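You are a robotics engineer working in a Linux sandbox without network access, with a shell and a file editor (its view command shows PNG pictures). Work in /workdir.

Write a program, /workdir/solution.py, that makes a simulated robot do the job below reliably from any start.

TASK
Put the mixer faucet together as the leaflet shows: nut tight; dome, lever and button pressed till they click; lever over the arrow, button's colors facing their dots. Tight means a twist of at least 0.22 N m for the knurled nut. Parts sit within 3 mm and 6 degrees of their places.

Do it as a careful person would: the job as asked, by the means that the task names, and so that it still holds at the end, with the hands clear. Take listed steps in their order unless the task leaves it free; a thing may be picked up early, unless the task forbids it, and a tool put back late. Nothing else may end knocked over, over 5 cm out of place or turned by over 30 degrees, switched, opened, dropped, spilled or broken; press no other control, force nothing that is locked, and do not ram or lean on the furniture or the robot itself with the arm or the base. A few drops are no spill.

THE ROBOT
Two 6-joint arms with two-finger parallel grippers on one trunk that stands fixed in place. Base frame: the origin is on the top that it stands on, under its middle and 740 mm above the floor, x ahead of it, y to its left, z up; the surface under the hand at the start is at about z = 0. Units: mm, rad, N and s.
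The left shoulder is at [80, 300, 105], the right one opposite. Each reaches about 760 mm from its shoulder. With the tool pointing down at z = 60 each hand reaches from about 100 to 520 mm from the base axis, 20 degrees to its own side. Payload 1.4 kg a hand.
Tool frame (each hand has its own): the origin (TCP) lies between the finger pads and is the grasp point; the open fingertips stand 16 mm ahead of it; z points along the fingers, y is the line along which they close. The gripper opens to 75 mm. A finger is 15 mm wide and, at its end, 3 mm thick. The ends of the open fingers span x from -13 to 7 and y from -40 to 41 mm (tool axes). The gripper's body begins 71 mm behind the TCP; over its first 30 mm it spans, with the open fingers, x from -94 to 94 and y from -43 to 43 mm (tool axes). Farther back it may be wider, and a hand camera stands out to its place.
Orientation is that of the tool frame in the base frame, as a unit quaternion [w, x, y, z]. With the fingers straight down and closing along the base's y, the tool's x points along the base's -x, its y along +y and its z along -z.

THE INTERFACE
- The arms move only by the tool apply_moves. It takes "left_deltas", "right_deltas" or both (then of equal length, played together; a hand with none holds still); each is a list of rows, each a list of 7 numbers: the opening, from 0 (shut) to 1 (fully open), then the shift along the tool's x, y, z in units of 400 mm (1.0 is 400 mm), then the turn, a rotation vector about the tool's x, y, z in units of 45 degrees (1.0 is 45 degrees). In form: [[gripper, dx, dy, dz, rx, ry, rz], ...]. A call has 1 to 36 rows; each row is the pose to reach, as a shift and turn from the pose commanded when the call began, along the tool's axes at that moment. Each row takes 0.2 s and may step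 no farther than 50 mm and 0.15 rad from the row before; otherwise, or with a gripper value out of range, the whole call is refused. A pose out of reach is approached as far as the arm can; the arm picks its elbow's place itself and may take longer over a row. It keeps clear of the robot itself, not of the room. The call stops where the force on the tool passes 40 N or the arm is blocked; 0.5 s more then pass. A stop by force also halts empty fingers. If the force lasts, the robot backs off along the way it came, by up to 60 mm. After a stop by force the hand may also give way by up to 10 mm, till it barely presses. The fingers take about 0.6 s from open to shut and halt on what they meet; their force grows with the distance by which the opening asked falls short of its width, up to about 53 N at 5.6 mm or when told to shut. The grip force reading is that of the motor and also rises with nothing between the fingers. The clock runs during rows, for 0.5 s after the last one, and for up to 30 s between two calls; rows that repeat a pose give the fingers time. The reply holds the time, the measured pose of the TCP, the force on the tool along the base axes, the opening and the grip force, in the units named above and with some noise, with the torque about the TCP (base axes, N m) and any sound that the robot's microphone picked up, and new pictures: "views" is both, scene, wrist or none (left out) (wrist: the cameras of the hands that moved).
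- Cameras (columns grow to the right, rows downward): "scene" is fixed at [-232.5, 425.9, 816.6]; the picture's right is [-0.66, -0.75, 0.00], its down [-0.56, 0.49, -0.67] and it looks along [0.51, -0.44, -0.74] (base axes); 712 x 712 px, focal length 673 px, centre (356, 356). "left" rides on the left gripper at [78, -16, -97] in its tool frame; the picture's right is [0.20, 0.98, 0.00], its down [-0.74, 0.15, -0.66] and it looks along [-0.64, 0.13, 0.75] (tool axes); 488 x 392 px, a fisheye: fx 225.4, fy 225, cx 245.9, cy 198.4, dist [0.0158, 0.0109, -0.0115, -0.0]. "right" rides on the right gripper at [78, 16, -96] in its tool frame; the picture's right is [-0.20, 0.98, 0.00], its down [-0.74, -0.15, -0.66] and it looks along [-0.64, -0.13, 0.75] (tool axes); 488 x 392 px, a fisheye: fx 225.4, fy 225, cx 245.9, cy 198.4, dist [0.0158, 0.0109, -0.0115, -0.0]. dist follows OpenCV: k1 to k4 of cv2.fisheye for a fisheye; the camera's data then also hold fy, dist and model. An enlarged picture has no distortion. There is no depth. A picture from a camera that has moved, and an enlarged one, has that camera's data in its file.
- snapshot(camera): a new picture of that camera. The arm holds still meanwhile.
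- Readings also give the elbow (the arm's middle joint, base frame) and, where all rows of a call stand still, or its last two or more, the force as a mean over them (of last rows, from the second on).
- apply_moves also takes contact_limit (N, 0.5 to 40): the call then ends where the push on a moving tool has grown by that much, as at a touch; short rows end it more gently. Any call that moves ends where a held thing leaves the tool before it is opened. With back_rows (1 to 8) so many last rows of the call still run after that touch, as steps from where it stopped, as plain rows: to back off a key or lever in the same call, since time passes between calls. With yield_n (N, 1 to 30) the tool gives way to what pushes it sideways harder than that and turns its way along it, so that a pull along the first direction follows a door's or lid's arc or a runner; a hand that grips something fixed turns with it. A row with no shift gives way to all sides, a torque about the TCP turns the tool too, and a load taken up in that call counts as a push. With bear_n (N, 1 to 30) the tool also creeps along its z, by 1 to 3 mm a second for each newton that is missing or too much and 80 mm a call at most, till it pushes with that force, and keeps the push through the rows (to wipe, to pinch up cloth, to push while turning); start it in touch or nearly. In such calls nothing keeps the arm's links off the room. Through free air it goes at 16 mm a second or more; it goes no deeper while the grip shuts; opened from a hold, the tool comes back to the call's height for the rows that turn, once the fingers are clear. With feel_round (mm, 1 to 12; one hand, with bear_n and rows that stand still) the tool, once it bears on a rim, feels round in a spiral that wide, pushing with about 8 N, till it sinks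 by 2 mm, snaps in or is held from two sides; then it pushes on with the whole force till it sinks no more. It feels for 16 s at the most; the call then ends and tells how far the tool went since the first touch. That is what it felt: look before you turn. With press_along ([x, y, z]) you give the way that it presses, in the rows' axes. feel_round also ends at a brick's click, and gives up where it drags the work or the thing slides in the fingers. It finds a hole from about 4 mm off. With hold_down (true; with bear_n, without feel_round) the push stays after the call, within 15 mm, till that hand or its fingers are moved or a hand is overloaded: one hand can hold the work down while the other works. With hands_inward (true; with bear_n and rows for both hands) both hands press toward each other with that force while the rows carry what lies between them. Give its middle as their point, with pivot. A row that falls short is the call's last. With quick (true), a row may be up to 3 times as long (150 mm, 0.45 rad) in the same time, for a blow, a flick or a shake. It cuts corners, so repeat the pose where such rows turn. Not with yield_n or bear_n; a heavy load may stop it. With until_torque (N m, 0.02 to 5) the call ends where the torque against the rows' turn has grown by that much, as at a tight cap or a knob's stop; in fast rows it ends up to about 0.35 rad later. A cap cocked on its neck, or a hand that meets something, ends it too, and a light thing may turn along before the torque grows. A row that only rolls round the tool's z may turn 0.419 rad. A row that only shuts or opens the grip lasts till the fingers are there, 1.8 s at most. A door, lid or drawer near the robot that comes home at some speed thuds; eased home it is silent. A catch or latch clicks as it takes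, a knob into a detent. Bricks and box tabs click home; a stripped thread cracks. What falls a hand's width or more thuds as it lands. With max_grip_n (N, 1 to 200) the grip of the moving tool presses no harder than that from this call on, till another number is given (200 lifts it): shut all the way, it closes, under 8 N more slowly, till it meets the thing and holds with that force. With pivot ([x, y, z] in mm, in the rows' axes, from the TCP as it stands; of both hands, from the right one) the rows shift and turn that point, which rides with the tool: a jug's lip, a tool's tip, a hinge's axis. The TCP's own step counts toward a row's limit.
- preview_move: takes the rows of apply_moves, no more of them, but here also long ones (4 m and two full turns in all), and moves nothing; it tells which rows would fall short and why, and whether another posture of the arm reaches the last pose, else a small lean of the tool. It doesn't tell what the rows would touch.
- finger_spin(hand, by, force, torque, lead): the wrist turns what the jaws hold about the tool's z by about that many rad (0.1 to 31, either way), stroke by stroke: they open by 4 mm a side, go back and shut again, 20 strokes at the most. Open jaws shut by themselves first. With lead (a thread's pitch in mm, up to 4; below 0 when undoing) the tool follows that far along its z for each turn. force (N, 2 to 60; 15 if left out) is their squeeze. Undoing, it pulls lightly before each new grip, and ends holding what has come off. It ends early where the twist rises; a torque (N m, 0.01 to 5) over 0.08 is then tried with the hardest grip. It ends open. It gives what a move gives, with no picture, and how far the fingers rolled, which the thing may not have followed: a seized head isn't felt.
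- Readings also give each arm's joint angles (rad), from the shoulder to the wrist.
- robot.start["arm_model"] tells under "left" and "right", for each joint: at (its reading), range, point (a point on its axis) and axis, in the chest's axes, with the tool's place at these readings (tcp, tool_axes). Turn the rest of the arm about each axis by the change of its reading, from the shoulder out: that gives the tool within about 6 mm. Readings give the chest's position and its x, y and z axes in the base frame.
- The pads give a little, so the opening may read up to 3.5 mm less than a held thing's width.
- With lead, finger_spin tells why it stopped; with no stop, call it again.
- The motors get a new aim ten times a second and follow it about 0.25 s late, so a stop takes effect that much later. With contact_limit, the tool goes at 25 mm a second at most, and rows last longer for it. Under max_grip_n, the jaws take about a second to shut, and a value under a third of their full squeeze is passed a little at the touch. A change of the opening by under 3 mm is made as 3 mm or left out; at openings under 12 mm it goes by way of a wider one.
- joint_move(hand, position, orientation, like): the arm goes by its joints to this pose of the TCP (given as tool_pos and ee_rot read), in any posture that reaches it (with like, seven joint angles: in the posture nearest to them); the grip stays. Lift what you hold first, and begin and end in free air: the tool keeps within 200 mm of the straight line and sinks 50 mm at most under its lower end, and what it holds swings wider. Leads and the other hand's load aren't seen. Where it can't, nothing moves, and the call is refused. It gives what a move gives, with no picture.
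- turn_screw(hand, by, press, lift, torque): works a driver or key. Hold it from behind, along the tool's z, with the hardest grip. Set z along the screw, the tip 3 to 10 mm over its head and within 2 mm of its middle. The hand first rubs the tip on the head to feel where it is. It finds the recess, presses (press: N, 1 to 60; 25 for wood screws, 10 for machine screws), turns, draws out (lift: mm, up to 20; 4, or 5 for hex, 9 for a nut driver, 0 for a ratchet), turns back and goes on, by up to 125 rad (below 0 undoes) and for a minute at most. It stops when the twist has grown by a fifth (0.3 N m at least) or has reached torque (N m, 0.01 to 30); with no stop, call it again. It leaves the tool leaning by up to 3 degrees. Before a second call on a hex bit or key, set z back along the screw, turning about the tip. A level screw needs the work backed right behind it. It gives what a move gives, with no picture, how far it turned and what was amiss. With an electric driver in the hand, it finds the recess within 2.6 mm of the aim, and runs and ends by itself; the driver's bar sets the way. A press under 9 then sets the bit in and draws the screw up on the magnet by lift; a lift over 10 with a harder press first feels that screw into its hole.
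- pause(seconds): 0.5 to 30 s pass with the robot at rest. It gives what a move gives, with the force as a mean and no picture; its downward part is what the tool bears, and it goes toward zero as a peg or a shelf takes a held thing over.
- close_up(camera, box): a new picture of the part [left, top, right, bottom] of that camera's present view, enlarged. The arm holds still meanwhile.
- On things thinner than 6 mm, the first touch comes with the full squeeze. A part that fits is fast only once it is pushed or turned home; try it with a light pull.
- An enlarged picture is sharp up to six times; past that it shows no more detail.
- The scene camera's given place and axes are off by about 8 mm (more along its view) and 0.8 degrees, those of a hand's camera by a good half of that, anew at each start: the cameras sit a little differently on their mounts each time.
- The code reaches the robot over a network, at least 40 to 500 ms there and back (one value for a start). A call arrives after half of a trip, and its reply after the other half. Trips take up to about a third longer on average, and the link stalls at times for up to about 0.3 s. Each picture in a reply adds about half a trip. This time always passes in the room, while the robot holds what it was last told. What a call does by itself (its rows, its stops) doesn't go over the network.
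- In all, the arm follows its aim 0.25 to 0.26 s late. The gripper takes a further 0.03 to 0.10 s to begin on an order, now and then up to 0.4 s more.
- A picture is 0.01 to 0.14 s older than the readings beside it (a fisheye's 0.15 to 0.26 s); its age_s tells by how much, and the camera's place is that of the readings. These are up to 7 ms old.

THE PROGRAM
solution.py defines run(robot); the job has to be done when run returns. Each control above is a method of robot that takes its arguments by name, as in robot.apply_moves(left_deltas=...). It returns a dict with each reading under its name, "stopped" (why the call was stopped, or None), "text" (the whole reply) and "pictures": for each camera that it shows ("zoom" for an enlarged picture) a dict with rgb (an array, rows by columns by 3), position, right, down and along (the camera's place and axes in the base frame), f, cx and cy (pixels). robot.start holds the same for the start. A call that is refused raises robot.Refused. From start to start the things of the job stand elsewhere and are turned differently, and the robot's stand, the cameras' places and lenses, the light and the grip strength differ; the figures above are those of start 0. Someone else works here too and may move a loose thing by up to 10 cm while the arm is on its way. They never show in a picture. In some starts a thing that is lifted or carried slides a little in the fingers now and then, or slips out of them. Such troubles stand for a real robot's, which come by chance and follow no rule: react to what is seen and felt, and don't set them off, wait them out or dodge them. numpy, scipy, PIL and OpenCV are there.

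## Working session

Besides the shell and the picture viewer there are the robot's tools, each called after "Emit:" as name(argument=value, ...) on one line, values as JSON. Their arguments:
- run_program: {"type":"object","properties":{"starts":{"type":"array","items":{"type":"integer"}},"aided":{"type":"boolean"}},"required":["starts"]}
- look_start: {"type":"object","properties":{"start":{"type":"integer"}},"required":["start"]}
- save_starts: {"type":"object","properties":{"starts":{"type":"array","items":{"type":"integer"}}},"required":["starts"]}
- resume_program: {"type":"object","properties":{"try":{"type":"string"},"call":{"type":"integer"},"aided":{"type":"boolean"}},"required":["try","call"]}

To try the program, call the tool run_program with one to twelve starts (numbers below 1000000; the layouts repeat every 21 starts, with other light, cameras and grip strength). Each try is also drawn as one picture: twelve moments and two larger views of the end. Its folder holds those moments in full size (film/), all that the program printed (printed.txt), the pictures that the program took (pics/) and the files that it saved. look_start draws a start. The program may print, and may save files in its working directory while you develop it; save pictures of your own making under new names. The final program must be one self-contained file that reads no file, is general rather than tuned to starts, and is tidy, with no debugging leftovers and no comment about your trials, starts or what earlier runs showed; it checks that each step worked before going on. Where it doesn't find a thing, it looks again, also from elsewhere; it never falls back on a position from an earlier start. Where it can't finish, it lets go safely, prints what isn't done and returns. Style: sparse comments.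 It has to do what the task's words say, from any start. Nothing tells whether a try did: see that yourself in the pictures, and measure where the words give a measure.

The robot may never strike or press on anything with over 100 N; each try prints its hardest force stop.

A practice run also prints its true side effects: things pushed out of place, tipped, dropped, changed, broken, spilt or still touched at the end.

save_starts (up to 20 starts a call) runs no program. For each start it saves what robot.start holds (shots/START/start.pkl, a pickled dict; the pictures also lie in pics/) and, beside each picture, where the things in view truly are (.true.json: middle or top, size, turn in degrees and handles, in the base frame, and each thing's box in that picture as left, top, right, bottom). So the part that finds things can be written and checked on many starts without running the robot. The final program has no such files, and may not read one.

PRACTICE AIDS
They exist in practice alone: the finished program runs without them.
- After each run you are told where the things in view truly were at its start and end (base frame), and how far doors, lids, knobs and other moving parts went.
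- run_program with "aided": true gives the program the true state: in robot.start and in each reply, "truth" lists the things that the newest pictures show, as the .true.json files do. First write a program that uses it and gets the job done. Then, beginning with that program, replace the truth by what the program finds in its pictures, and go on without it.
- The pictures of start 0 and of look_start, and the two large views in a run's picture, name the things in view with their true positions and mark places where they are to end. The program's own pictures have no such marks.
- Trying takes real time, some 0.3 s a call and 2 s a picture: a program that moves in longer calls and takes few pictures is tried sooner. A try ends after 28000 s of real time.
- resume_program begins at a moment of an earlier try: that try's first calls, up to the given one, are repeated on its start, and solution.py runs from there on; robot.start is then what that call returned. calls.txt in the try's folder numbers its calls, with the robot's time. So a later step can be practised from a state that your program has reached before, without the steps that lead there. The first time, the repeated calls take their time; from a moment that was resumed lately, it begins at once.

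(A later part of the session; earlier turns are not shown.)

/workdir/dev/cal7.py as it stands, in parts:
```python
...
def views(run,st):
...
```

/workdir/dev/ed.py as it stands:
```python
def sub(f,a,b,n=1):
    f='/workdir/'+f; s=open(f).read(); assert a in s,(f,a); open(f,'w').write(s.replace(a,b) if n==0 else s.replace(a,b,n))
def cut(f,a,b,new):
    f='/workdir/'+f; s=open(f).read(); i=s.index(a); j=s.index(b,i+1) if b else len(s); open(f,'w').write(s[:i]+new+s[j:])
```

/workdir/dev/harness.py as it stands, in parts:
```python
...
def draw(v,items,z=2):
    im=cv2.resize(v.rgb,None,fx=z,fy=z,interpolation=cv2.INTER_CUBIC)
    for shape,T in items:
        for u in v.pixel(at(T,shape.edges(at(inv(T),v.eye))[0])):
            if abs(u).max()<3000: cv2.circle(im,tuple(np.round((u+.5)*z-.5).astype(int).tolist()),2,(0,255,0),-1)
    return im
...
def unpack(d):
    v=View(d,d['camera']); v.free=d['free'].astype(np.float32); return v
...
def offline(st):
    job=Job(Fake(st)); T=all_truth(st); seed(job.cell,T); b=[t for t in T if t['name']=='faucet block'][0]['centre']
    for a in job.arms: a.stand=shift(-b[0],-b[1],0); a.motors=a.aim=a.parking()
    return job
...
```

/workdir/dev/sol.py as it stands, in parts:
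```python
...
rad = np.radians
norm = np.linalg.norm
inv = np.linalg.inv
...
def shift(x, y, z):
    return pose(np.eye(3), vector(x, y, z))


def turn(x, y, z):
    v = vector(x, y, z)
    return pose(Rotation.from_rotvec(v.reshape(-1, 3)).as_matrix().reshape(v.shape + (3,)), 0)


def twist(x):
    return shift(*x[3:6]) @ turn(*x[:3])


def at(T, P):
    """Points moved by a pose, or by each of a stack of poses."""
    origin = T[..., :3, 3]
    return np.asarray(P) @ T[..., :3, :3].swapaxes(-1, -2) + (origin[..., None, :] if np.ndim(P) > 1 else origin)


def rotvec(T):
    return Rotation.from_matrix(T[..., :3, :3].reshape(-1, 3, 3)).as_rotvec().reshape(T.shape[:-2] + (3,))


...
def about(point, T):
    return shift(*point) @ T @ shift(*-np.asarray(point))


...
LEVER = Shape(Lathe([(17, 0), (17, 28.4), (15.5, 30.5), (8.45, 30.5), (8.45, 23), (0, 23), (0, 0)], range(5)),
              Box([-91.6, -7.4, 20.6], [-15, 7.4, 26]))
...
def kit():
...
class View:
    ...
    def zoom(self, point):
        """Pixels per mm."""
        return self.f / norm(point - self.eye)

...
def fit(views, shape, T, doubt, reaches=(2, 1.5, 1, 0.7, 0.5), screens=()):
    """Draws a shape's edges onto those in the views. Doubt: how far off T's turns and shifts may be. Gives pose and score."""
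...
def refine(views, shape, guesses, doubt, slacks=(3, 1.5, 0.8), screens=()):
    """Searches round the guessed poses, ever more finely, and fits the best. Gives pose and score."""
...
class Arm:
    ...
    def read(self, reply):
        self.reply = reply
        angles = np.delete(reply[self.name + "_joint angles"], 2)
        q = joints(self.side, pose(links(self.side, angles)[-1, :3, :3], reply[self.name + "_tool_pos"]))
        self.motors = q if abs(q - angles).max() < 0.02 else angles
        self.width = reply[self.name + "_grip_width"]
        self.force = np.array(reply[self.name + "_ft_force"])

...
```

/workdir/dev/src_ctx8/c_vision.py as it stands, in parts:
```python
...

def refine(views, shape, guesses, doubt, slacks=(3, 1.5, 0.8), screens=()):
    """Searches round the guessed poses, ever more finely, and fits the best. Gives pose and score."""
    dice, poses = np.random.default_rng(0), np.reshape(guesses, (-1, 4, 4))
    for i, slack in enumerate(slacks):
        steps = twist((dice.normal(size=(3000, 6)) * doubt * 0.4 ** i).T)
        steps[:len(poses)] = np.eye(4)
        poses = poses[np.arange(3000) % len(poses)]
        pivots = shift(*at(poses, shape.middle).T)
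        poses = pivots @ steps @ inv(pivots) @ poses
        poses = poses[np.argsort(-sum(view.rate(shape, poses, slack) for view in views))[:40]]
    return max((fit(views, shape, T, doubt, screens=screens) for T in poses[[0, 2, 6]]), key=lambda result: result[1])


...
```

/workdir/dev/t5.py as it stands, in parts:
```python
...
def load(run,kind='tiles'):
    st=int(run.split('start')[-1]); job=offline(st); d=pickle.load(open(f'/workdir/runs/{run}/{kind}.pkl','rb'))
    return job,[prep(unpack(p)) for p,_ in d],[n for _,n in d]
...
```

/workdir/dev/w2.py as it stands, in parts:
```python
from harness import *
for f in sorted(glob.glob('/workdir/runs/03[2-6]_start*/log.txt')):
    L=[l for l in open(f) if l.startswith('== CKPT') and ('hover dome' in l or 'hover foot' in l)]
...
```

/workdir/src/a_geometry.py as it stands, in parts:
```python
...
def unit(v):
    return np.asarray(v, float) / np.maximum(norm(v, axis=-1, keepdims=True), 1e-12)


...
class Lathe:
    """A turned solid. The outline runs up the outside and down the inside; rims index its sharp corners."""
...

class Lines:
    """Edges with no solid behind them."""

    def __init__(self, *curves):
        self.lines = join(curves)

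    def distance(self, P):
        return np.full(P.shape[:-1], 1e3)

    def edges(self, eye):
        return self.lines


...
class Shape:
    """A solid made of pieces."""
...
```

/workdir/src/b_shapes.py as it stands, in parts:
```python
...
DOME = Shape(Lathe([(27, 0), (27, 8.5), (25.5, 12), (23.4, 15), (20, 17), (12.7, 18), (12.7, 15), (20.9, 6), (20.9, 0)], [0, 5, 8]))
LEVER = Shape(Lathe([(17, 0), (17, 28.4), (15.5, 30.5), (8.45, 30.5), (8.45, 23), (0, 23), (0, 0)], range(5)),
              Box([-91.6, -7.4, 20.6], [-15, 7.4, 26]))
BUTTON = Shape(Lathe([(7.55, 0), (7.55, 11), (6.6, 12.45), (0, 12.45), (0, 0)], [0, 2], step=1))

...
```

View /tmp/m.jpg

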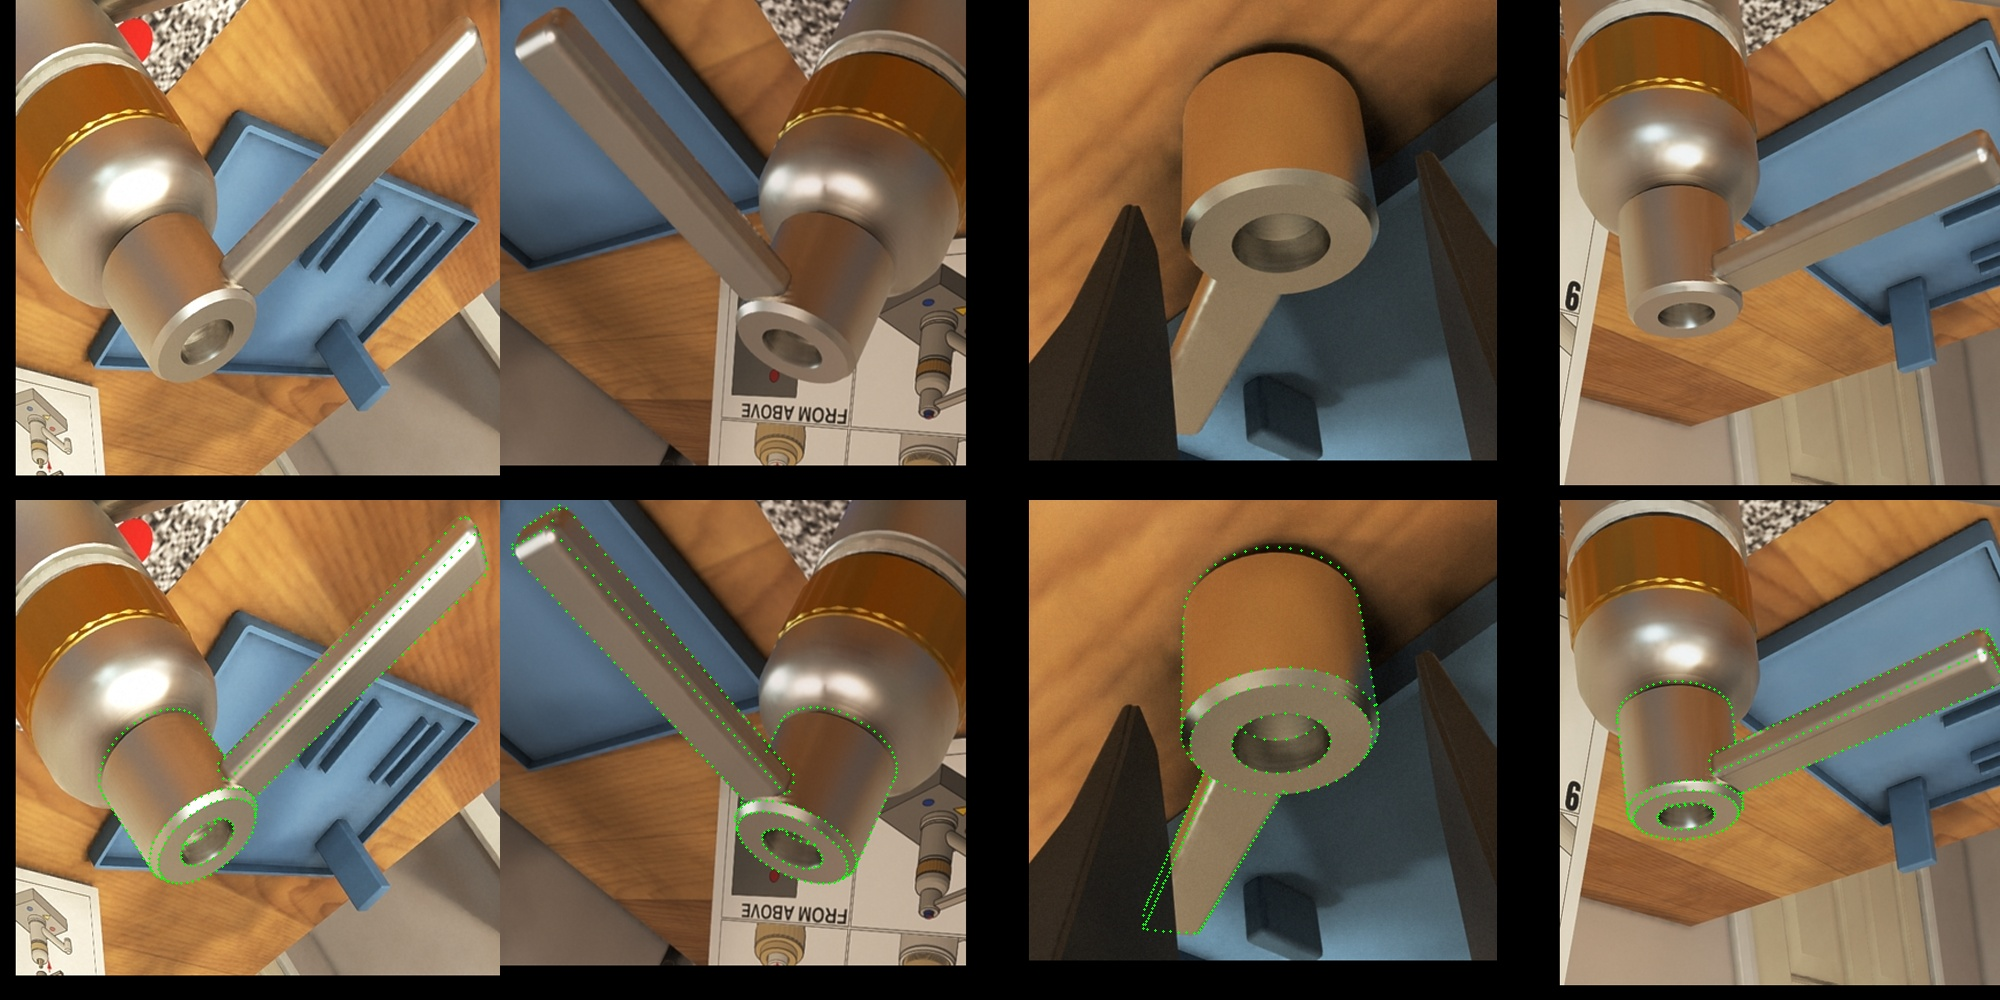

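```bash
cd /workdir/dev; python3 - <<'EOF'
from ed import *
sub('src/a_geometry.py','''class Lines:''','''class Bar(Box):
    """A box with rounded edges."""

    def __init__(self, low, high, rounding):
        super().__init__(np.add(low, rounding), np.subtract(high, rounding))
        self.rounding = rounding

    def distance(self, P):
        return super().distance(P) - self.rounding

    def edges(self, eye):
        P, t = (np.tile(part, (2, 1)) for part in self.lines)
        P = P + unit(np.cross(t, eye - P)) * np.repeat([1, -1], len(P) // 2)[:, None] * self.rounding
        outer = self.distance(P) > -0.01
        return P[outer], t[outer]


class Lines:''')
EOF
python3 build.py; cat > w11.py <<'EOF'
from harness import *
def model(p):
    z0,zc,rc,rh,zh,hw,zl,zt,L,r=p
    return Shape(Lathe([(17, z0), (17, zc), (rc, 30.5), (rh, 30.5), (rh, zh), (0, zh), (0, z0)], range(5)),Bar([-L,-hw,zl],[-13,hw,zt],r))
V=[]
for f in sorted(glob.glob('/workdir/runs/03[2369]*/v_*.pkl')):
    d=pickle.load(open(f,'rb'))
    if d[1]=='lever' and d[4]>.55 and not ('036_start10' in f and int(f[-7:-4])>66) and d[0]!='find': V.append([unpack(d[2]),d[3],d[0],f])
V=V[::2]; print(len(V))
def score(p,upd=False):
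    S=model(p); r=[fit([v[0]],S,v[1],[.1]*3+[5]*3,(1.5,1,.7,.5,.4,.3) if upd else (.6,.4,.3)) for v in V]
    if upd:
        for v,(T,s) in zip(V,r): v[1]=T
    return np.mean([s for _,s in r])
print('old',np.mean([fit([v[0]],LEVER,v[1],[.1]*3+[5]*3,(1.5,1,.7,.5,.4,.3))[1] for v in V]))
p=np.array([.8,28.4,15.5,8.45,23,7.6,20,26.5,92,2.]); step=np.array([.4,.2,.15,.1,.5,.15,.25,.25,.4,.4])
for it in range(5):
    best=score(p,True); best=score(p)
    for i in range(len(p)):
        for s in (1,-1):
            ok=False
            while True:
                q=p.copy(); q[i]+=s*step[i]; c=score(q)
                if c>best+1e-4: p,best,ok=q,c,True
                else: break
            if ok: break
    print(it,round(best,4),p,flush=True)
    if it%2: step*=.6
EOF
time python3 w11.py; python3 - <<'EOF'
import json,glob
for f in glob.glob('/workdir/shots/[0-3]/pics/*scene*.true.json'):
    for t in json.load(open(f))['things']:
        if t['name'] in('faucet lever','hot and cold button'): print(t)
EOF
```

```text
75
old 0.6758807040758895
0 0.7925 [ 1.6  28.4  15.5   8.35 23.    7.9  19.75 26.75 91.6   2.  ]
1 0.8004 [ 1.6  28.4  15.5   8.35 23.    7.9  19.75 26.75 92.    2.  ]
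2 0.8075 [ 1.36 28.4  15.5   8.41 23.    7.9  19.6  26.75 92.    2.  ]
3 0.8107 [ 1.36 28.4  15.5   8.41 23.    7.81 19.45 26.9  92.    2.  ]
4 0.8169 [ 1.36 28.4  15.5   8.41 23.18  7.76 19.54 26.99 92.    2.  ]
{'name': 'faucet lever', 'centre': [278.0, -451.0, 19.0], 'size': [34.0, 109.0, 30.0], 'yaw': 0.0, 'tilt': 0, 'foot_top_z': [4.0, 34.0], 'box': [472, 222, 512, 270]}
{'name': 'hot and cold button', 'centre': [226.0, -447.0, 7.0], 'size': [15.0, 15.0, 13.0], 'yaw': 46.0, 'tilt': 0, 'foot_top_z': [0.0, 13.0], 'box': [513, 258, 522, 268]}
{'name': 'faucet lever', 'centre': [258.0, -447.0, 16.0], 'size': [34.0, 109.0, 30.0], 'yaw': -23.0, 'tilt': 8, 'foot_top_z': [-7.0, 38.0], 'box': [513, 268, 577, 297]}
{'name': 'hot and cold button', 'centre': [191.0, -450.0, 7.0], 'size': [15.0, 15.0, 13.0], 'yaw': 81.0, 'tilt': 0, 'foot_top_z': [0.0, 13.0], 'box': [575, 297, 586, 309]}
{'name': 'faucet lever', 'centre': [253.0, -414.0, 11.0], 'size': [34.0, 109.0, 30.0], 'yaw': 70.0, 'tilt': 11, 'foot_top_z': [-15.0, 36.0], 'box': [509, 253, 550, 293]}
{'name': 'hot and cold button', 'centre': [299.0, -345.0, 11.0], 'size': [15.0, 15.0, 13.0], 'yaw': -63.0, 'tilt': 0, 'foot_top_z': [4.0, 17.0], 'box': [478, 270, 488, 281]}
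{'name': 'faucet lever', 'centre': [243.0, -450.0, 17.0], 'size': [34.0, 109.0, 30.0], 'yaw': 55.0, 'tilt': 2, 'foot_top_z': [0.0, 34.0], 'box': [480, 513, 560, 545]}
{'name': 'hot and cold button', 'centre': [247.0, -522.0, 11.0], 'size': [15.0, 15.0, 13.0], 'yaw': 51.0, 'tilt': 0, 'foot_top_z': [4.0, 17.0], 'box': [553, 557, 566, 569]}
real	0m35.844s
user	0m34.910s
sys	0m1.055s
```

```bash
cd /workdir/dev; cat > w11.py <<'EOF'
from harness import *
from scipy.optimize import minimize
def model(p):
    z0,zc,rc,rh,zh,hw,zl,zt,R,r,rb=p
    return Shape(Lathe([(rb,0.5),(R, z0), (R, zc), (rc, 30.5), (rh, 30.5), (rh, zh), (0, zh), (0, .5)], range(1,6)),Bar([-92,-hw,zl],[-13,hw,zt],r))
V=[]
for f in sorted(glob.glob('/workdir/runs/03[2369]*/v_*.pkl')):
    d=pickle.load(open(f,'rb'))
    if d[1]=='lever' and d[4]>.55 and not ('036_start10' in f and int(f[-7:-4])>66) and d[0]!='find': V.append([unpack(d[2]),d[3],d[0],f])
print(len(V))
def score(p,upd=False):
    S=model(p); r=[fit([v[0]],S,v[1],[.1]*3+[5]*3,(2,1.5,1,.7,.5,.4,.3) if upd else (.6,.4,.3)) for v in V]
    if upd:
        for v,(T,s) in zip(V,r): v[1]=T
    return np.mean([s for _,s in r])
p=np.array([1.5,28.4,15.5,8.41,23.2,7.9,19.4,27.1,17,2.3,15.5]); step=np.array([.2,.1,.1,.06,.3,.1,.15,.15,.08,.2,.6])
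for it in range(6):
    best=score(p,True); best=score(p)
    dirs=list(np.diag(step))+[np.array([0,0,0,0,0,.06,-.06,.06,0,.2,0])]
    for d in dirs:
        for s in (1,-1):
            ok=False
            while True:
                q=p+s*d; c=score(q)
                if c>best+1e-4: p,best,ok=q,c,True
                else: break
            if ok: break
    print(it,round(best,4),p,flush=True)
    if it%2: step*=.6
EOF
time python3 w11.py
```

```text
149
0 0.8104 [ 1.3  28.4  15.5   8.41 23.2   7.86 19.34 27.16 17.    2.5  14.3 ]
1 0.8102 [ 1.3  28.4  15.5   8.41 22.9   7.86 19.34 27.16 17.    2.5  14.3 ]
2 0.8119 [ 1.3  28.4  15.5   8.41 23.08  7.86 19.43 27.25 17.    2.5  14.3 ]
3 0.813 [ 1.42 28.4  15.5   8.41 23.08  7.8  19.43 27.34 17.    2.5  14.3 ]
4 0.8128 [ 1.42 28.44 15.5   8.41 23.08  7.8  19.48 27.34 17.    2.5  14.3 ]
5 0.813 [ 1.42 28.44 15.54  8.39 23.19  7.8  19.48 27.34 17.    2.5  14.3 ]
real	1m26.416s
user	1m25.668s
sys	0m0.824s
```

```bash
cd /workdir/dev; python3 - <<'EOF'
from ed import *
cut('src/b_shapes.py','LEVER = Shape(','BUTTON = ','''LEVER = Shape(Lathe([(17, 1.3), (17, 28.4), (15.5, 30.5), (8.4, 30.5), (8.4, 23), (0, 23), (0, 1.3)], range(5)),
              Bar([-92, -7.85, 19.45], [-13, 7.85, 27.3], 2.5))
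''')
EOF
python3 build.py; cat > w12.py <<'EOF'
from harness import *
import re
job=offline(0); job.cell.trays=[]
for p in job.parts: p.pose=None
part=job.parts[7]
for run in sorted(glob.glob('/workdir/runs/03[2369]*/')):
    try: L=open(run+'log.txt').read().split('\n')
    except: continue
    for i,l in enumerate(L):
        if 'settle' in l and 'lever' in L[i-2]:
            n=int(re.search('#(\d+)',L[i-2]).group(1)); d=pickle.load(open(run+f'v_{n:03}.pkl','rb')); v=unpack(d[2]); T0=d[3]
            T,s=refine([v],LEVER,T0,[.04]*3+[2.5]*3)
            T,s=fit([v],LEVER,T,[.04]*3+[2.5]*3)
            j=i+1; w=0; last=''
            while L[j].startswith('    '):
                w+='wiggle' in L[j]; last=L[j] if 'slide' in L[j] else last; j+=1
            print(run[14:],'score %.2f -> %.2f'%(d[4],s),'shift',(T-T0)[:3,3],'rot',np.degrees(rotvec(T@inv(T0))),'wig',w,last[14:42],L[i-3][:0] , [x for x in L[i-6:i] if 'trim' in x])
EOF
python3 w12.py 2>&1 | grep -v Warn
```

```text
  n=int(re.search('#(\d+)',L[i-2]).group(1)); d=pickle.load(open(run+f'v_{n:03}.pkl','rb')); v=unpack(d[2]); T0=d[3]
032_start4/ score 0.61 -> 0.83 shift [-4.81  0.12  1.56] rot [0.48 1.34 0.05] wig 32 5 [  4.32  -0.2  149.48] yaw  ['  trim [1.27 1.01 0.32]']
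033_start1/ score 0.63 -> 0.58 shift [ 4.79  0.06 -1.83] rot [-0.41 -1.92  0.27] wig 16 3 [  3.42  -0.32 146.79] yaw  ['  trim [-0.16  0.56  0.1 ]']
033_start14/ score 0.62 -> 0.80 shift [-4.03  0.24  1.37] rot [-0.26  1.59 -1.13] wig 2 5 [  2.65  -1.44 144.66] yaw  ['  trim [-0.53 -0.58  0.21]']
033_start3/ score 0.70 -> 0.89 shift [-2.15  1.17  0.73] rot [ 0.46  0.22 -0.81] wig 0 5 [  2.37  -1.   146.22] yaw  ['  trim [0.31 0.61 0.14]']
033_start5/ score 0.69 -> 0.91 shift [-3.9  -0.33  1.4 ] rot [0.12 0.49 0.08] wig 18 5 [  2.6    1.48 149.83] yaw  ['  trim [-0.29  0.4  -0.05]']
036_start2/ score 0.63 -> 0.85 shift [-1.68  1.19  0.65] rot [ 1.02 -0.89  0.91] wig 1 5 [  1.62  -1.47 144.23] yaw  ['  trim [ 0.07 -0.33 -0.02]']
036_start6/ score 0.70 -> 0.86 shift [-3.1  -0.98  1.86] rot [-0.09  1.32  0.34] wig 5 6 [  1.79   0.92 143.1 ] yaw  ['  trim [-0.29  0.59  0.07]']
036_start7/ score 0.60 -> 0.68 shift [ 1.22  0.44 -0.29] rot [ 0.96 -1.2   0.73] wig 23 6 [  3.55   0.95 144.98] yaw  ['  trim [-0.16  0.2   0.14]']
039_start26/ score 0.65 -> 0.90 shift [-4.34 -0.21  1.35] rot [0.45 0.4  0.06] wig 32 9 [  0.25   1.31 158.35] yaw  ['  trim [-0.11  0.42  0.44]']
039_start26/ score 0.68 -> 0.89 shift [-0.06 -0.11  0.13] rot [-0.31 -0.59 -0.23] wig 1 8 [  0.54   0.13 144.13] yaw  ['  trim [-0.08  0.05  0.27]']
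039_start29/ score 0.63 -> 0.81 shift [-1.36  0.22  0.07] rot [ 0.49 -0.52  0.29] wig 1 3 [  1.57  -0.47 144.33] yaw  ['  trim [-0.03 -0.42 -0.26]']
039_start31/ score 0.64 -> 0.75 shift [-3.36 -0.11  1.12] rot [-0.06  1.84 -0.1 ] wig 26 5 [  3.97   0.25 145.2 ] yaw  ['  trim [-0.09  0.31 -0.  ]']
039_start35/ score 0.63 -> 0.85 shift [-0.54  0.7   0.68] rot [ 0.62 -0.49  0.31] wig 0 0 [  0.4   -0.89 143.85] yaw  ['  trim [ 0.15 -0.8   0.53]']
039_start40/ score 0.59 -> 0.87 shift [ 0.39  0.07 -0.09] rot [ 0.26 -0.3   0.28] wig 0 9 [ -0.56   0.55 144.71] yaw  ['  trim [-0.25  0.35 -0.45]']
```

```bash
cd /workdir/dev; cat > w13.py <<'EOF'
from harness import *
import re
def refine2(views,shape,guesses,doubt,ks):
    T,s=refine(views,shape,guesses,doubt)
    out=[(T,s)]
    way=unit(views[-1].eye-T[:3,3])
    out+=[fit(views,shape,shift(*k*way)@T,doubt) for k in ks]
    print('     ',[round(o[1],2) for o in out])
    return max(out,key=lambda r:r[1])
for f in ['033_start1/v_061','036_start7/v_065','039_start31/v_070','039_start29/v_078','033_start1/v_060','036_start7/v_064']:
    d=pickle.load(open(f'/workdir/runs/{f}.pkl','rb')); v=unpack(d[2]); T0=d[3]
    for doubt in (1.2,):
        T,s=refine2([v],LEVER,T0,[.04]*3+[doubt]*3,(-8,-4,4,8))
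        print(f,round(s,2),(T-T0)[:3,3],np.degrees(rotvec(T@inv(T0))))
        T,s=fit([v],LEVER,T,[.04]*3+[doubt]*3)
        print(f,round(s,2),(T-T0)[:3,3],np.degrees(rotvec(T@inv(T0))))
EOF
python3 w13.py
```

```text
      [0.59, 0.48, 0.57, 0.6, 0.51]
033_start1/v_061 0.6 [-1.75 -0.18  1.04] [-0.04 -0.26 -0.4 ]
033_start1/v_061 0.59 [-1.76 -0.23  0.93] [-0.13  0.01 -0.43]
      [0.82, 0.56, 0.6, 0.78, 0.6]
036_start7/v_065 0.82 [-3.56 -0.02  1.54] [-0.28  1.16  0.42]
036_start7/v_065 0.88 [-4.2   0.14  1.93] [-0.03  1.09  0.43]
      [0.66, 0.45, 0.66, 0.74, 0.85]
039_start31/v_070 0.85 [-5.6  -0.    2.43] [-0.12  1.13 -0.03]
039_start31/v_070 0.89 [-5.1  -0.09  2.07] [-0.19  1.38 -0.08]
      [0.82, 0.47, 0.73, 0.75, 0.54]
039_start29/v_078 0.82 [-1.11  0.13  0.06] [ 0.3  -0.56  0.31]
039_start29/v_078 0.82 [-1.29  0.18  0.07] [ 0.42 -0.54  0.3 ]
      [0.61, 0.41, 0.57, 0.62, 0.56]
033_start1/v_060 0.62 [-0.81  0.28  0.33] [ 0.46  0.22 -0.17]
033_start1/v_060 0.63 [-1.24  0.37  0.42] [ 0.59  0.57 -0.22]
      [0.68, 0.51, 0.67, 0.76, 0.79]
036_start7/v_064 0.79 [-5.58  0.26  2.64] [-0.05  1.37 -1.56]
036_start7/v_064 0.84 [-5.35  0.04  2.36] [-0.37  1.64 -1.64]
```

```bash
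cd /workdir/dev; cat > w14.py <<'EOF'
from harness import *
out=[]
for f in ['033_start1/v_061','036_start7/v_065','039_start31/v_070']:
    d=pickle.load(open(f'/workdir/runs/{f}.pkl','rb')); v=unpack(d[2]); T0=d[3]
    way=unit(v.eye-T0[:3,3]); res=[]
    for k in range(-10,11,2):
        for p in (-2,-1,0,1,2):
            T=about(at(T0,[0,0,28]),turn(0,rad(p),0))@shift(*k*way)@T0
            res.append(fit([v],LEVER,T,[.04]*3+[3]*3,(1.5,1,.7,.7,.5,.5)))
    print(np.array([r[1] for r in res]).reshape(-1,5).T)
    T,s=max(res,key=lambda r:r[1]); print(f,s,(T-T0)[:3,3],np.degrees(rotvec(T@inv(T0))),v.zoom(T[:3,3]))
    out.append(cv2.resize(draw(v,[(LEVER,T)]),(660,660)))
cv2.imwrite('/tmp/m.jpg',np.hstack(out)[...,::-1])
EOF
python3 w14.py
```

```text
[[0.54 0.54 0.58 0.55 0.6  0.6  0.6  0.57 0.58 0.45 0.41]
 [0.46 0.54 0.58 0.57 0.6  0.59 0.61 0.59 0.63 0.56 0.39]
 [0.45 0.5  0.57 0.56 0.59 0.6  0.58 0.63 0.59 0.57 0.23]
 [0.42 0.39 0.56 0.56 0.6  0.59 0.62 0.6  0.63 0.25 0.3 ]
 [0.4  0.38 0.42 0.6  0.51 0.58 0.63 0.63 0.55 0.27 0.31]]
033_start1/v_061 0.6311712292030011 [-3.46 -0.12  1.66] [ 0.    0.46 -0.48] 3.3634984972933326
[[0.32 0.51 0.49 0.65 0.67 0.62 0.64 0.65 0.67 0.46 0.44]
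 [0.38 0.52 0.63 0.69 0.69 0.63 0.64 0.65 0.66 0.47 0.45]
 [0.49 0.56 0.64 0.68 0.67 0.63 0.63 0.66 0.88 0.87 0.29]
 [0.5  0.57 0.58 0.68 0.68 0.67 0.8  0.88 0.89 0.86 0.35]
 [0.53 0.53 0.58 0.64 0.74 0.81 0.89 0.89 0.89 0.41 0.38]]
036_start7/v_065 0.8881324622048475 [-4.34  0.17  1.99] [0.02 1.12 0.41] 3.316623319665636
[[0.32 0.52 0.65 0.67 0.68 0.58 0.6  0.61 0.51 0.44 0.44]
 [0.37 0.59 0.67 0.67 0.68 0.68 0.6  0.64 0.63 0.5  0.61]
 [0.47 0.53 0.68 0.68 0.68 0.68 0.71 0.88 0.88 0.89 0.61]
 [0.46 0.54 0.55 0.68 0.67 0.62 0.75 0.88 0.88 0.87 0.37]
 [0.47 0.53 0.54 0.66 0.58 0.84 0.61 0.75 0.88 0.37 0.44]]
039_start31/v_070 0.8866383828696219 [-5.18 -0.06  2.14] [-0.14  1.28 -0.06] 3.4291096337485514
```

View /tmp/m.jpg

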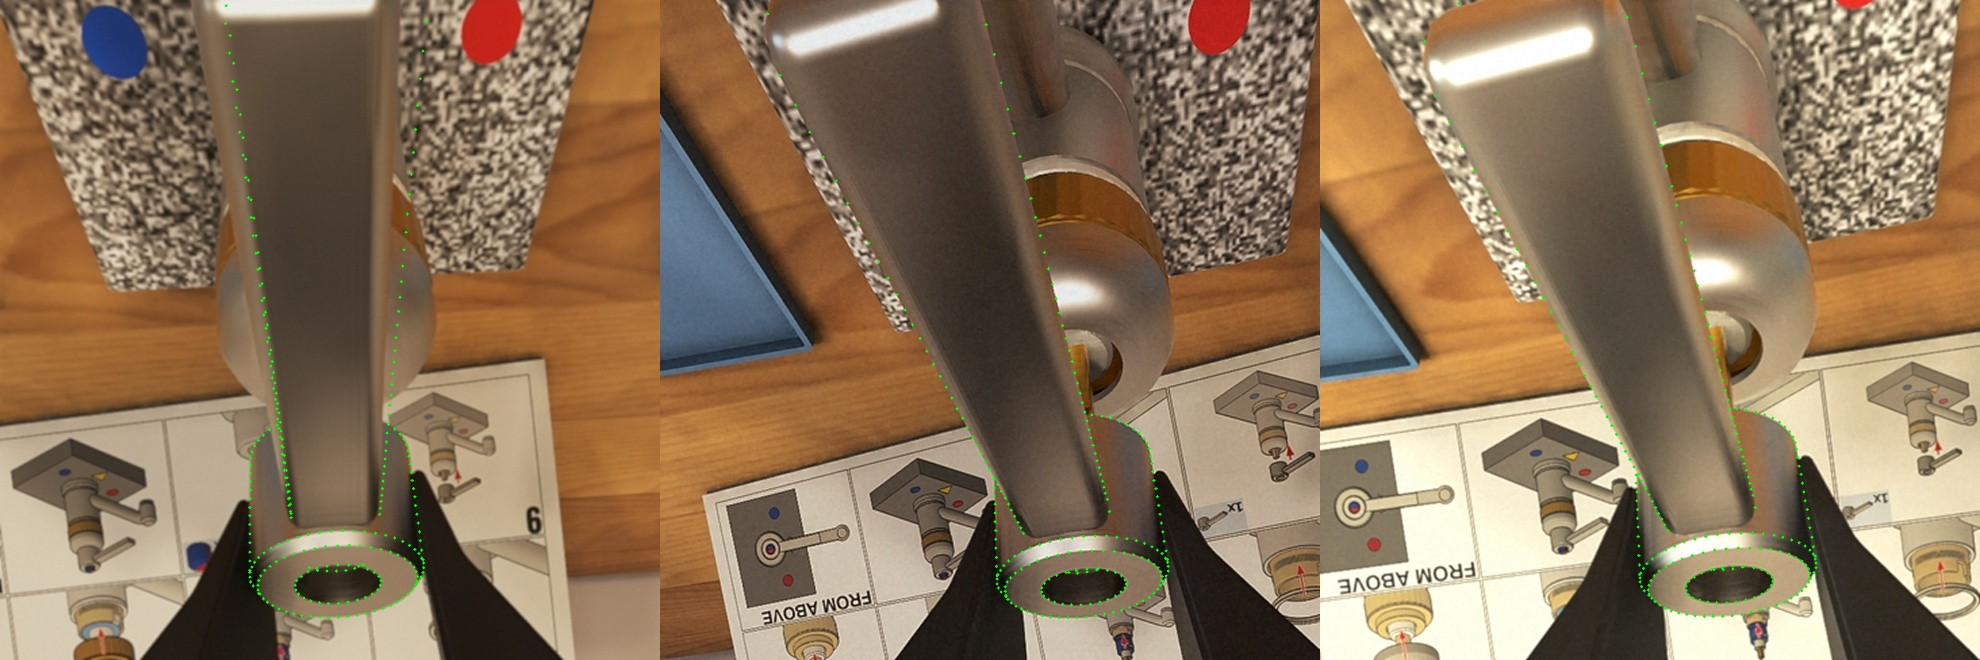

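```bash
cd /workdir/dev; python3 - <<'EOF'
from ed import *
sub('src/c_vision.py','''    return max((fit(views, shape, T, doubt, screens=screens) for T in poses[[0, 2, 6]]), key=lambda result: result[1])
''','''    T, score = max((fit(views, shape, T, doubt, screens=screens) for T in poses[[0, 2, 6]]), key=lambda result: result[1])
    for *step, nearer in dice.normal(size=(NUDGES, 7)):
        nudge = shift(*4 * nearer * unit(views[-1].eye - T[:3, 3])) @ about(T[:3, 3], twist(np.minimum(doubt, [0.03] * 3 + [0.5] * 3) * step))
        other, better = fit(views, shape, nudge @ T, doubt, screens=screens)
        if better > score + 0.02:
            T, score = other, better
    return T, score
''')
sub('src/c_vision.py','def refine(','NUDGES = 16\n\n\ndef refine(')
EOF
python3 build.py; cat > w15.py <<'EOF'
from harness import *
import collections
R=collections.defaultdict(list); K={p.name:p for p in kit()}
for f in sorted(glob.glob('/workdir/runs/03[39]*/v_*.pkl')):
    d=pickle.load(open(f,'rb'))
    if d[0] not in ('hand','pre') or d[4]<.5: continue
    if d[1]!='lever' and int(f[-7:-4])%3: continue
    v=unpack(d[2]); sh=K[d[1]].shape; doubt=[.04]*3+[1.2]*3 if d[0]=='hand' else [0.03, 0.03, 0.1, 4, 4, 2]
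    sol.NUDGES=0; t=time.time(); A,a=refine([v],sh,d[3],doubt); t0=time.time()-t
    sol.NUDGES=16; t=time.time(); B,b=refine([v],sh,d[3],doubt); t1=time.time()-t
    R[d[1],d[0]].append((a,b,norm((A-B)[:3,3]),t0,t1))
    if b>a+.01 and d[0]=='hand' or b>a+.05: print(f[14:],d[1],d[0],round(a,2),round(b,2),(B-A)[:3,3])
for k,r in sorted(R.items()): r=np.array(r); print(k,len(r),r.mean(0),'min',r[:,:2].min(0),'max shift',r[:,2].max().round(1))
EOF
time python3 w15.py
```

```text
033_start1/v_060.pkl lever hand 0.61 0.75 [-5.48  0.14  2.42]
033_start1/v_061.pkl lever hand 0.59 0.78 [-5.89 -0.29  2.41]
033_start14/v_068.pkl lever hand 0.6 0.82 [-6.3  -0.14  2.34]
033_start14/v_069.pkl lever hand 0.58 0.8 [-6.7   0.09  2.35]
033_start3/v_069.pkl lever hand 0.85 0.88 [-0.41 -0.01  0.18]
033_start3/v_070.pkl lever hand 0.84 0.88 [-0.93  0.51  0.33]
033_start5/v_069.pkl lever hand 0.87 0.91 [-0.59 -0.01  0.27]
033_start5/v_075.pkl button hand 0.89 0.93 [-1.24 -1.94  1.16]
039_start26/v_012.pkl foot ring hand 0.75 0.77 [ 0.52  0.95 -0.19]
039_start26/v_060.pkl dome hand 0.81 0.83 [-0.04  0.1  -0.08]
039_start26/v_067.pkl lever hand 0.88 0.9 [-0.58 -0.03  0.21]
039_start26/v_068.pkl lever hand 0.83 0.91 [-1.03 -0.56  0.24]
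039_start31/v_027.pkl spout hand 0.71 0.75 [0.05 0.9  1.08]
039_start31/v_069.pkl lever hand 0.73 0.8 [-1.76  0.25  1.11]
039_start31/v_070.pkl lever hand 0.66 0.87 [-5.88  0.37  2.26]
039_start40/v_024.pkl spout hand 0.64 0.67 [-0.84  0.13  0.47]
039_start40/v_066.pkl lever pre 0.76 0.85 [-0.21 -0.52  0.03]
039_start40/v_075.pkl button hand 0.91 0.94 [-0.33 -0.64  0.34]
('button', 'hand') 8 [0.92 0.93 0.42 0.63 0.14] min [0.89 0.9 ] max shift 2.6
('button', 'pre') 18 [0.84 0.84 0.19 0.63 0.15] min [0.6  0.62] max shift 2.0
('cartridge', 'hand') 7 [0.76 0.76 0.   0.54 0.22] min [0.71 0.71] max shift 0.0
('cartridge', 'pre') 12 [0.83 0.83 0.   0.54 0.23] min [0.8 0.8] max shift 0.0
('dome', 'hand') 6 [0.87 0.88 0.02 0.56 0.16] min [0.81 0.83] max shift 0.1
('dome', 'pre') 15 [0.76 0.77 0.07 0.57 0.17] min [0.67 0.67] max shift 0.7
('foot ring', 'hand') 8 [0.76 0.76 0.14 0.55 0.16] min [0.71 0.71] max shift 1.1
('foot ring', 'pre') 11 [0.81 0.81 0.   0.54 0.18] min [0.75 0.75] max shift 0.0
('lever', 'hand') 25 [0.8  0.85 1.55 0.53 0.19] min [0.58 0.75] max shift 7.1
('lever', 'pre') 42 [0.83 0.83 0.06 0.54 0.19] min [0.62 0.62] max shift 1.8
('lower glide ring', 'hand') 7 [0.72 0.72 0.   0.56 0.15] min [0.69 0.69] max shift 0.0
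('lower glide ring', 'pre') 23 [0.84 0.84 0.02 0.55 0.16] min [0.56 0.59] max shift 0.5
('nut', 'hand') 7 [0.74 0.74 0.   0.56 0.19] min [0.68 0.68] max shift 0.0
('nut', 'pre') 9 [0.67 0.67 0.   0.57 0.2 ] min [0.64 0.64] max shift 0.0
('spout', 'hand') 10 [0.75 0.75 0.24 0.53 0.25] min [0.64 0.67] max shift 1.4
('spout', 'pre') 19 [0.68 0.68 0.   0.54 0.27] min [0.53 0.53] max shift 0.0
('upper glide ring', 'hand') 5 [0.73 0.73 0.   0.58 0.16] min [0.69 0.69] max shift 0.0
('upper glide ring', 'pre') 9 [0.86 0.86 0.   0.57 0.17] min [0.8 0.8] max shift 0.0
real	3m0.835s
user	2m57.896s
sys	0m2.832s
```

```bash
cd /workdir; grep -B1 "seat #.*glide" runs/03[369]*/log.txt | grep -v "^--" | sed 's/runs\///; s/\/log.txt//' | cut -c1-130 | tail -70
```

```text
033_start1-    slide 55.5 [ 0.94 -0.63 55.85] yaw -165.0 tilt 0.1 [ 1.7 -2.6 -0.2]
033_start1:  seat #20 lower glide ring: [-0.36  0.07 44.47] yaw -170.2 tilt 0.9 score 0.73
033_start1-    slide 107.9 [ -0.84  -0.98 107.37] yaw -150.1 tilt 0.2 [ 2.5 -1.  -0.1]
033_start1:  seat #32 upper glide ring: [-0.2  -0.81 99.13] yaw -151.6 tilt 1.5 score 0.69
033_start14-    slide 55.5 [-1.06 -1.02 55.25] yaw -30.2 tilt 0.1 [0.1 0.4 1.3]
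033_start14:  seat #20 lower glide ring: [-0.32 -0.57 44.59] yaw -24.6 tilt 0.9 score 0.72
033_start14-    slide 108.0 [ -1.74   0.05 108.58] yaw 59.9 tilt 0.3 [ 0.4 -0.5  0.5]
033_start14:  seat #36 upper glide ring: [-1.26  0.55 99.67] yaw 52.2 tilt 1.4 score 0.76
033_start3-    slide 55.5 [-0.5   0.33 56.68] yaw -59.9 tilt 0.3 [0.7 0.5 0.6]
033_start3:  seat #21 lower glide ring: [ 0.11  0.06 44.62] yaw -62.7 tilt 0.8 score 0.73
033_start3-    slide 109.4 [ -0.36   0.53 108.25] yaw -29.8 tilt 0.2 [ 0.7 -1.5  1. ]
033_start3:  seat #37 upper glide ring: [ -0.65  -0.03 100.28] yaw -38.6 tilt 1.7 score 0.72
033_start5-    slide 55.5 [ 0.25 -0.54 54.67] yaw -60.0 tilt 0.2 [-0.3  0.   0.9]
033_start5:  seat #20 lower glide ring: [-0.38 -0.17 44.67] yaw -67.9 tilt 0.3 score 0.73
033_start5-    slide 106.9 [  1.26  -0.01 105.75] yaw 120.0 tilt 0.4 [ 0.7 -0.2  0.3]
033_start5:  seat #36 upper glide ring: [ -0.87  -0.06 100.34] yaw 126.8 tilt 1.0 score 0.74
036_start10-   weigh 0.66 0.64 [0.71 1.08 0.54] [  0.79  -0.35 -13.78]
036_start10:  seat #22 lower glide ring: [-0.3  -0.59 44.39] yaw 74.0 tilt 0.4 score 0.66
036_start10-   weigh 0.75 0.54 [-1.05 -2.1   4.08] [-20.71  15.69  -0.78]
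036_start10:  seat #38 upper glide ring: [ -0.26  -0.38 100.12] yaw 77.3 tilt 2.0 score 0.75
036_start19-   weigh 0.69 0.71 [0.21 0.24 0.08] [ 0.28 -0.17  9.14]
036_start19:  seat #27 lower glide ring: [-0.04  0.05 44.59] yaw 115.0 tilt 0.1 score 0.69
036_start19-   weigh 0.75 0.47 [0.69 0.46 5.96] [-11.97  20.41   0.28]
036_start19:  seat #39 upper glide ring: [  0.03  -0.32 100.2 ] yaw 120.5 tilt 1.9 score 0.75
036_start2-   weigh 0.63 0.65 [ 0.17  0.09 -0.08] [  0.13  -0.49 -15.15]
036_start2:  seat #24 lower glide ring: [ 0.07 -0.13 44.42] yaw 156.7 tilt 0.8 score 0.63
036_start2-   weigh 0.69 0.58 [1.57 0.87 0.01] [ -2.13   2.47 -12.46]
036_start2:  seat #36 upper glide ring: [-0.35 -0.61 99.52] yaw -74.4 tilt 1.3 score 0.69
036_start6-   weigh 0.71 0.73 [-0.05 -0.03 -0.21] [ 0.1  -0.43 -0.58]
036_start6:  seat #26 lower glide ring: [-0.18 -0.02 44.75] yaw 68.6 tilt 0.3 score 0.71
036_start6-   weigh 0.69 0.47 [-1.08 -1.57  5.45] [-18.69  14.11  -1.48]
036_start6:  seat #56 upper glide ring: [  0.26  -0.2  100.08] yaw 70.5 tilt 1.3 score 0.69
036_start7-   weigh 0.73 0.73 [-0.46  0.62 -0.59] [ 0.08 -0.21 -2.94]
036_start7:  seat #20 lower glide ring: [ 0.09 -0.09 44.66] yaw 158.6 tilt 0.4 score 0.73
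036_start7-   weigh 0.72 0.42 [ 0.33 -0.4   9.02] [ 1.38 34.62  0.62]
036_start7:  seat #32 upper glide ring: [-0.08 -0.37 99.31] yaw 152.1 tilt 0.9 score 0.72
039_start26-   weigh 0.68 0.69 [0.07 1.3  0.5 ] [ 0.75 -0.13 -4.86]
039_start26:  seat #20 lower glide ring: [ 0.03 -0.29 44.55] yaw 29.9 tilt 0.7 score 0.68
039_start26-   weigh 0.35 0.38 [-0.41 -1.29 -1.43] [ 4.18 -9.39  7.99]
039_start26:  seat #36 upper glide ring: [ -0.32  -0.43 112.26] yaw -118.5 tilt 20.9 score 0.35
039_start26-   weigh 0.37 0.42 [-0.46 -3.64 -5.26] [ 9.87 -2.01 10.63]
039_start26:  seat #37 upper glide ring: [  0.14  -0.7  112.57] yaw -118.6 tilt 18.2 score 0.37
039_start26-   weigh 0.71 0.36 [-0.05  0.44  8.41] [31.01 -8.8   9.78]
039_start26:  seat #38 upper glide ring: [ -0.2   -0.77 100.23] yaw -118.7 tilt 1.5 score 0.71
039_start29-   weigh 0.72 0.72 [-0.24  0.12  0.08] [ 0.17  0.2  16.98]
039_start29:  seat #22 lower glide ring: [-0.13 -0.47 44.72] yaw -20.9 tilt 0.2 score 0.72
039_start29-   weigh 0.75 0.48 [0.01 0.56 7.69] [-19.02  -5.44  -3.29]
039_start29:  seat #49 upper glide ring: [ 0.05 -0.18 99.97] yaw 29.0 tilt 1.9 score 0.75
039_start31-   weigh 0.7 0.69 [ 0.12 -0.24 -0.14] [ -0.04  -0.09 -10.23]
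039_start31:  seat #23 lower glide ring: [-0.34 -0.18 44.65] yaw 44.9 tilt 0.2 score 0.70
039_start31-   weigh 0.51 0.44 [-2.42 -1.67 -0.37] [-3.98  5.   10.31]
039_start31:  seat #39 upper glide ring: [  0.3   -0.04 109.97] yaw 91.6 tilt 13.1 score 0.51
039_start31-   weigh 0.42 0.34 [-1.06 -0.25 -0.96] [ 5.52 13.2  17.21]
039_start31:  seat #40 upper glide ring: [  0.48  -0.6  110.21] yaw 91.5 tilt 12.5 score 0.42
039_start31-   weigh 0.67 0.66 [-0.02  0.01 -0.01] [0.05 0.01 5.74]
039_start31:  seat #41 upper glide ring: [ -0.7    0.   100.14] yaw 91.6 tilt 1.5 score 0.67
039_start35-   weigh 0.71 0.72 [ 0.26 -0.61  0.36] [-0.32  0.08  9.62]
039_start35:  seat #21 lower glide ring: [-0.38 -0.39 44.66] yaw -135.2 tilt 0.6 score 0.71
039_start35-   weigh 0.65 0.41 [1.16 0.6  7.56] [32.69 11.43 -7.68]
039_start35:  seat #37 upper glide ring: [  0.24   0.05 100.34] yaw -125.6 tilt 1.7 score 0.65
039_start40-   weigh 0.68 0.67 [ 0.17 -0.04 -0.09] [ 0.07 -0.12 19.34]
039_start40:  seat #20 lower glide ring: [ 0.04 -0.49 44.7 ] yaw -30.3 tilt 0.8 score 0.68
039_start40-   weigh 0.4 0.52 [ 3.09 -2.03 -2.6 ] [ 3.2  -2.33 35.09]
039_start40:  seat #37 upper glide ring: [  0.12  -4.24 108.16] yaw -21.9 tilt 12.7 score 0.52
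039_start40-   weigh 0.4 0.35 [ 4.25 -1.41 -2.09] [  2.77 -11.27  39.36]
039_start40:  seat #38 upper glide ring: [  0.36  -0.07 109.84] yaw -57.2 tilt 13.7 score 0.40
039_start40-   weigh 0.62 0.39 [-1.18  0.08  7.81] [-12.88 -15.45  33.52]
039_start40:  seat #39 upper glide ring: [  0.21  -0.34 100.35] yaw -57.4 tilt 1.6 score 0.62
```

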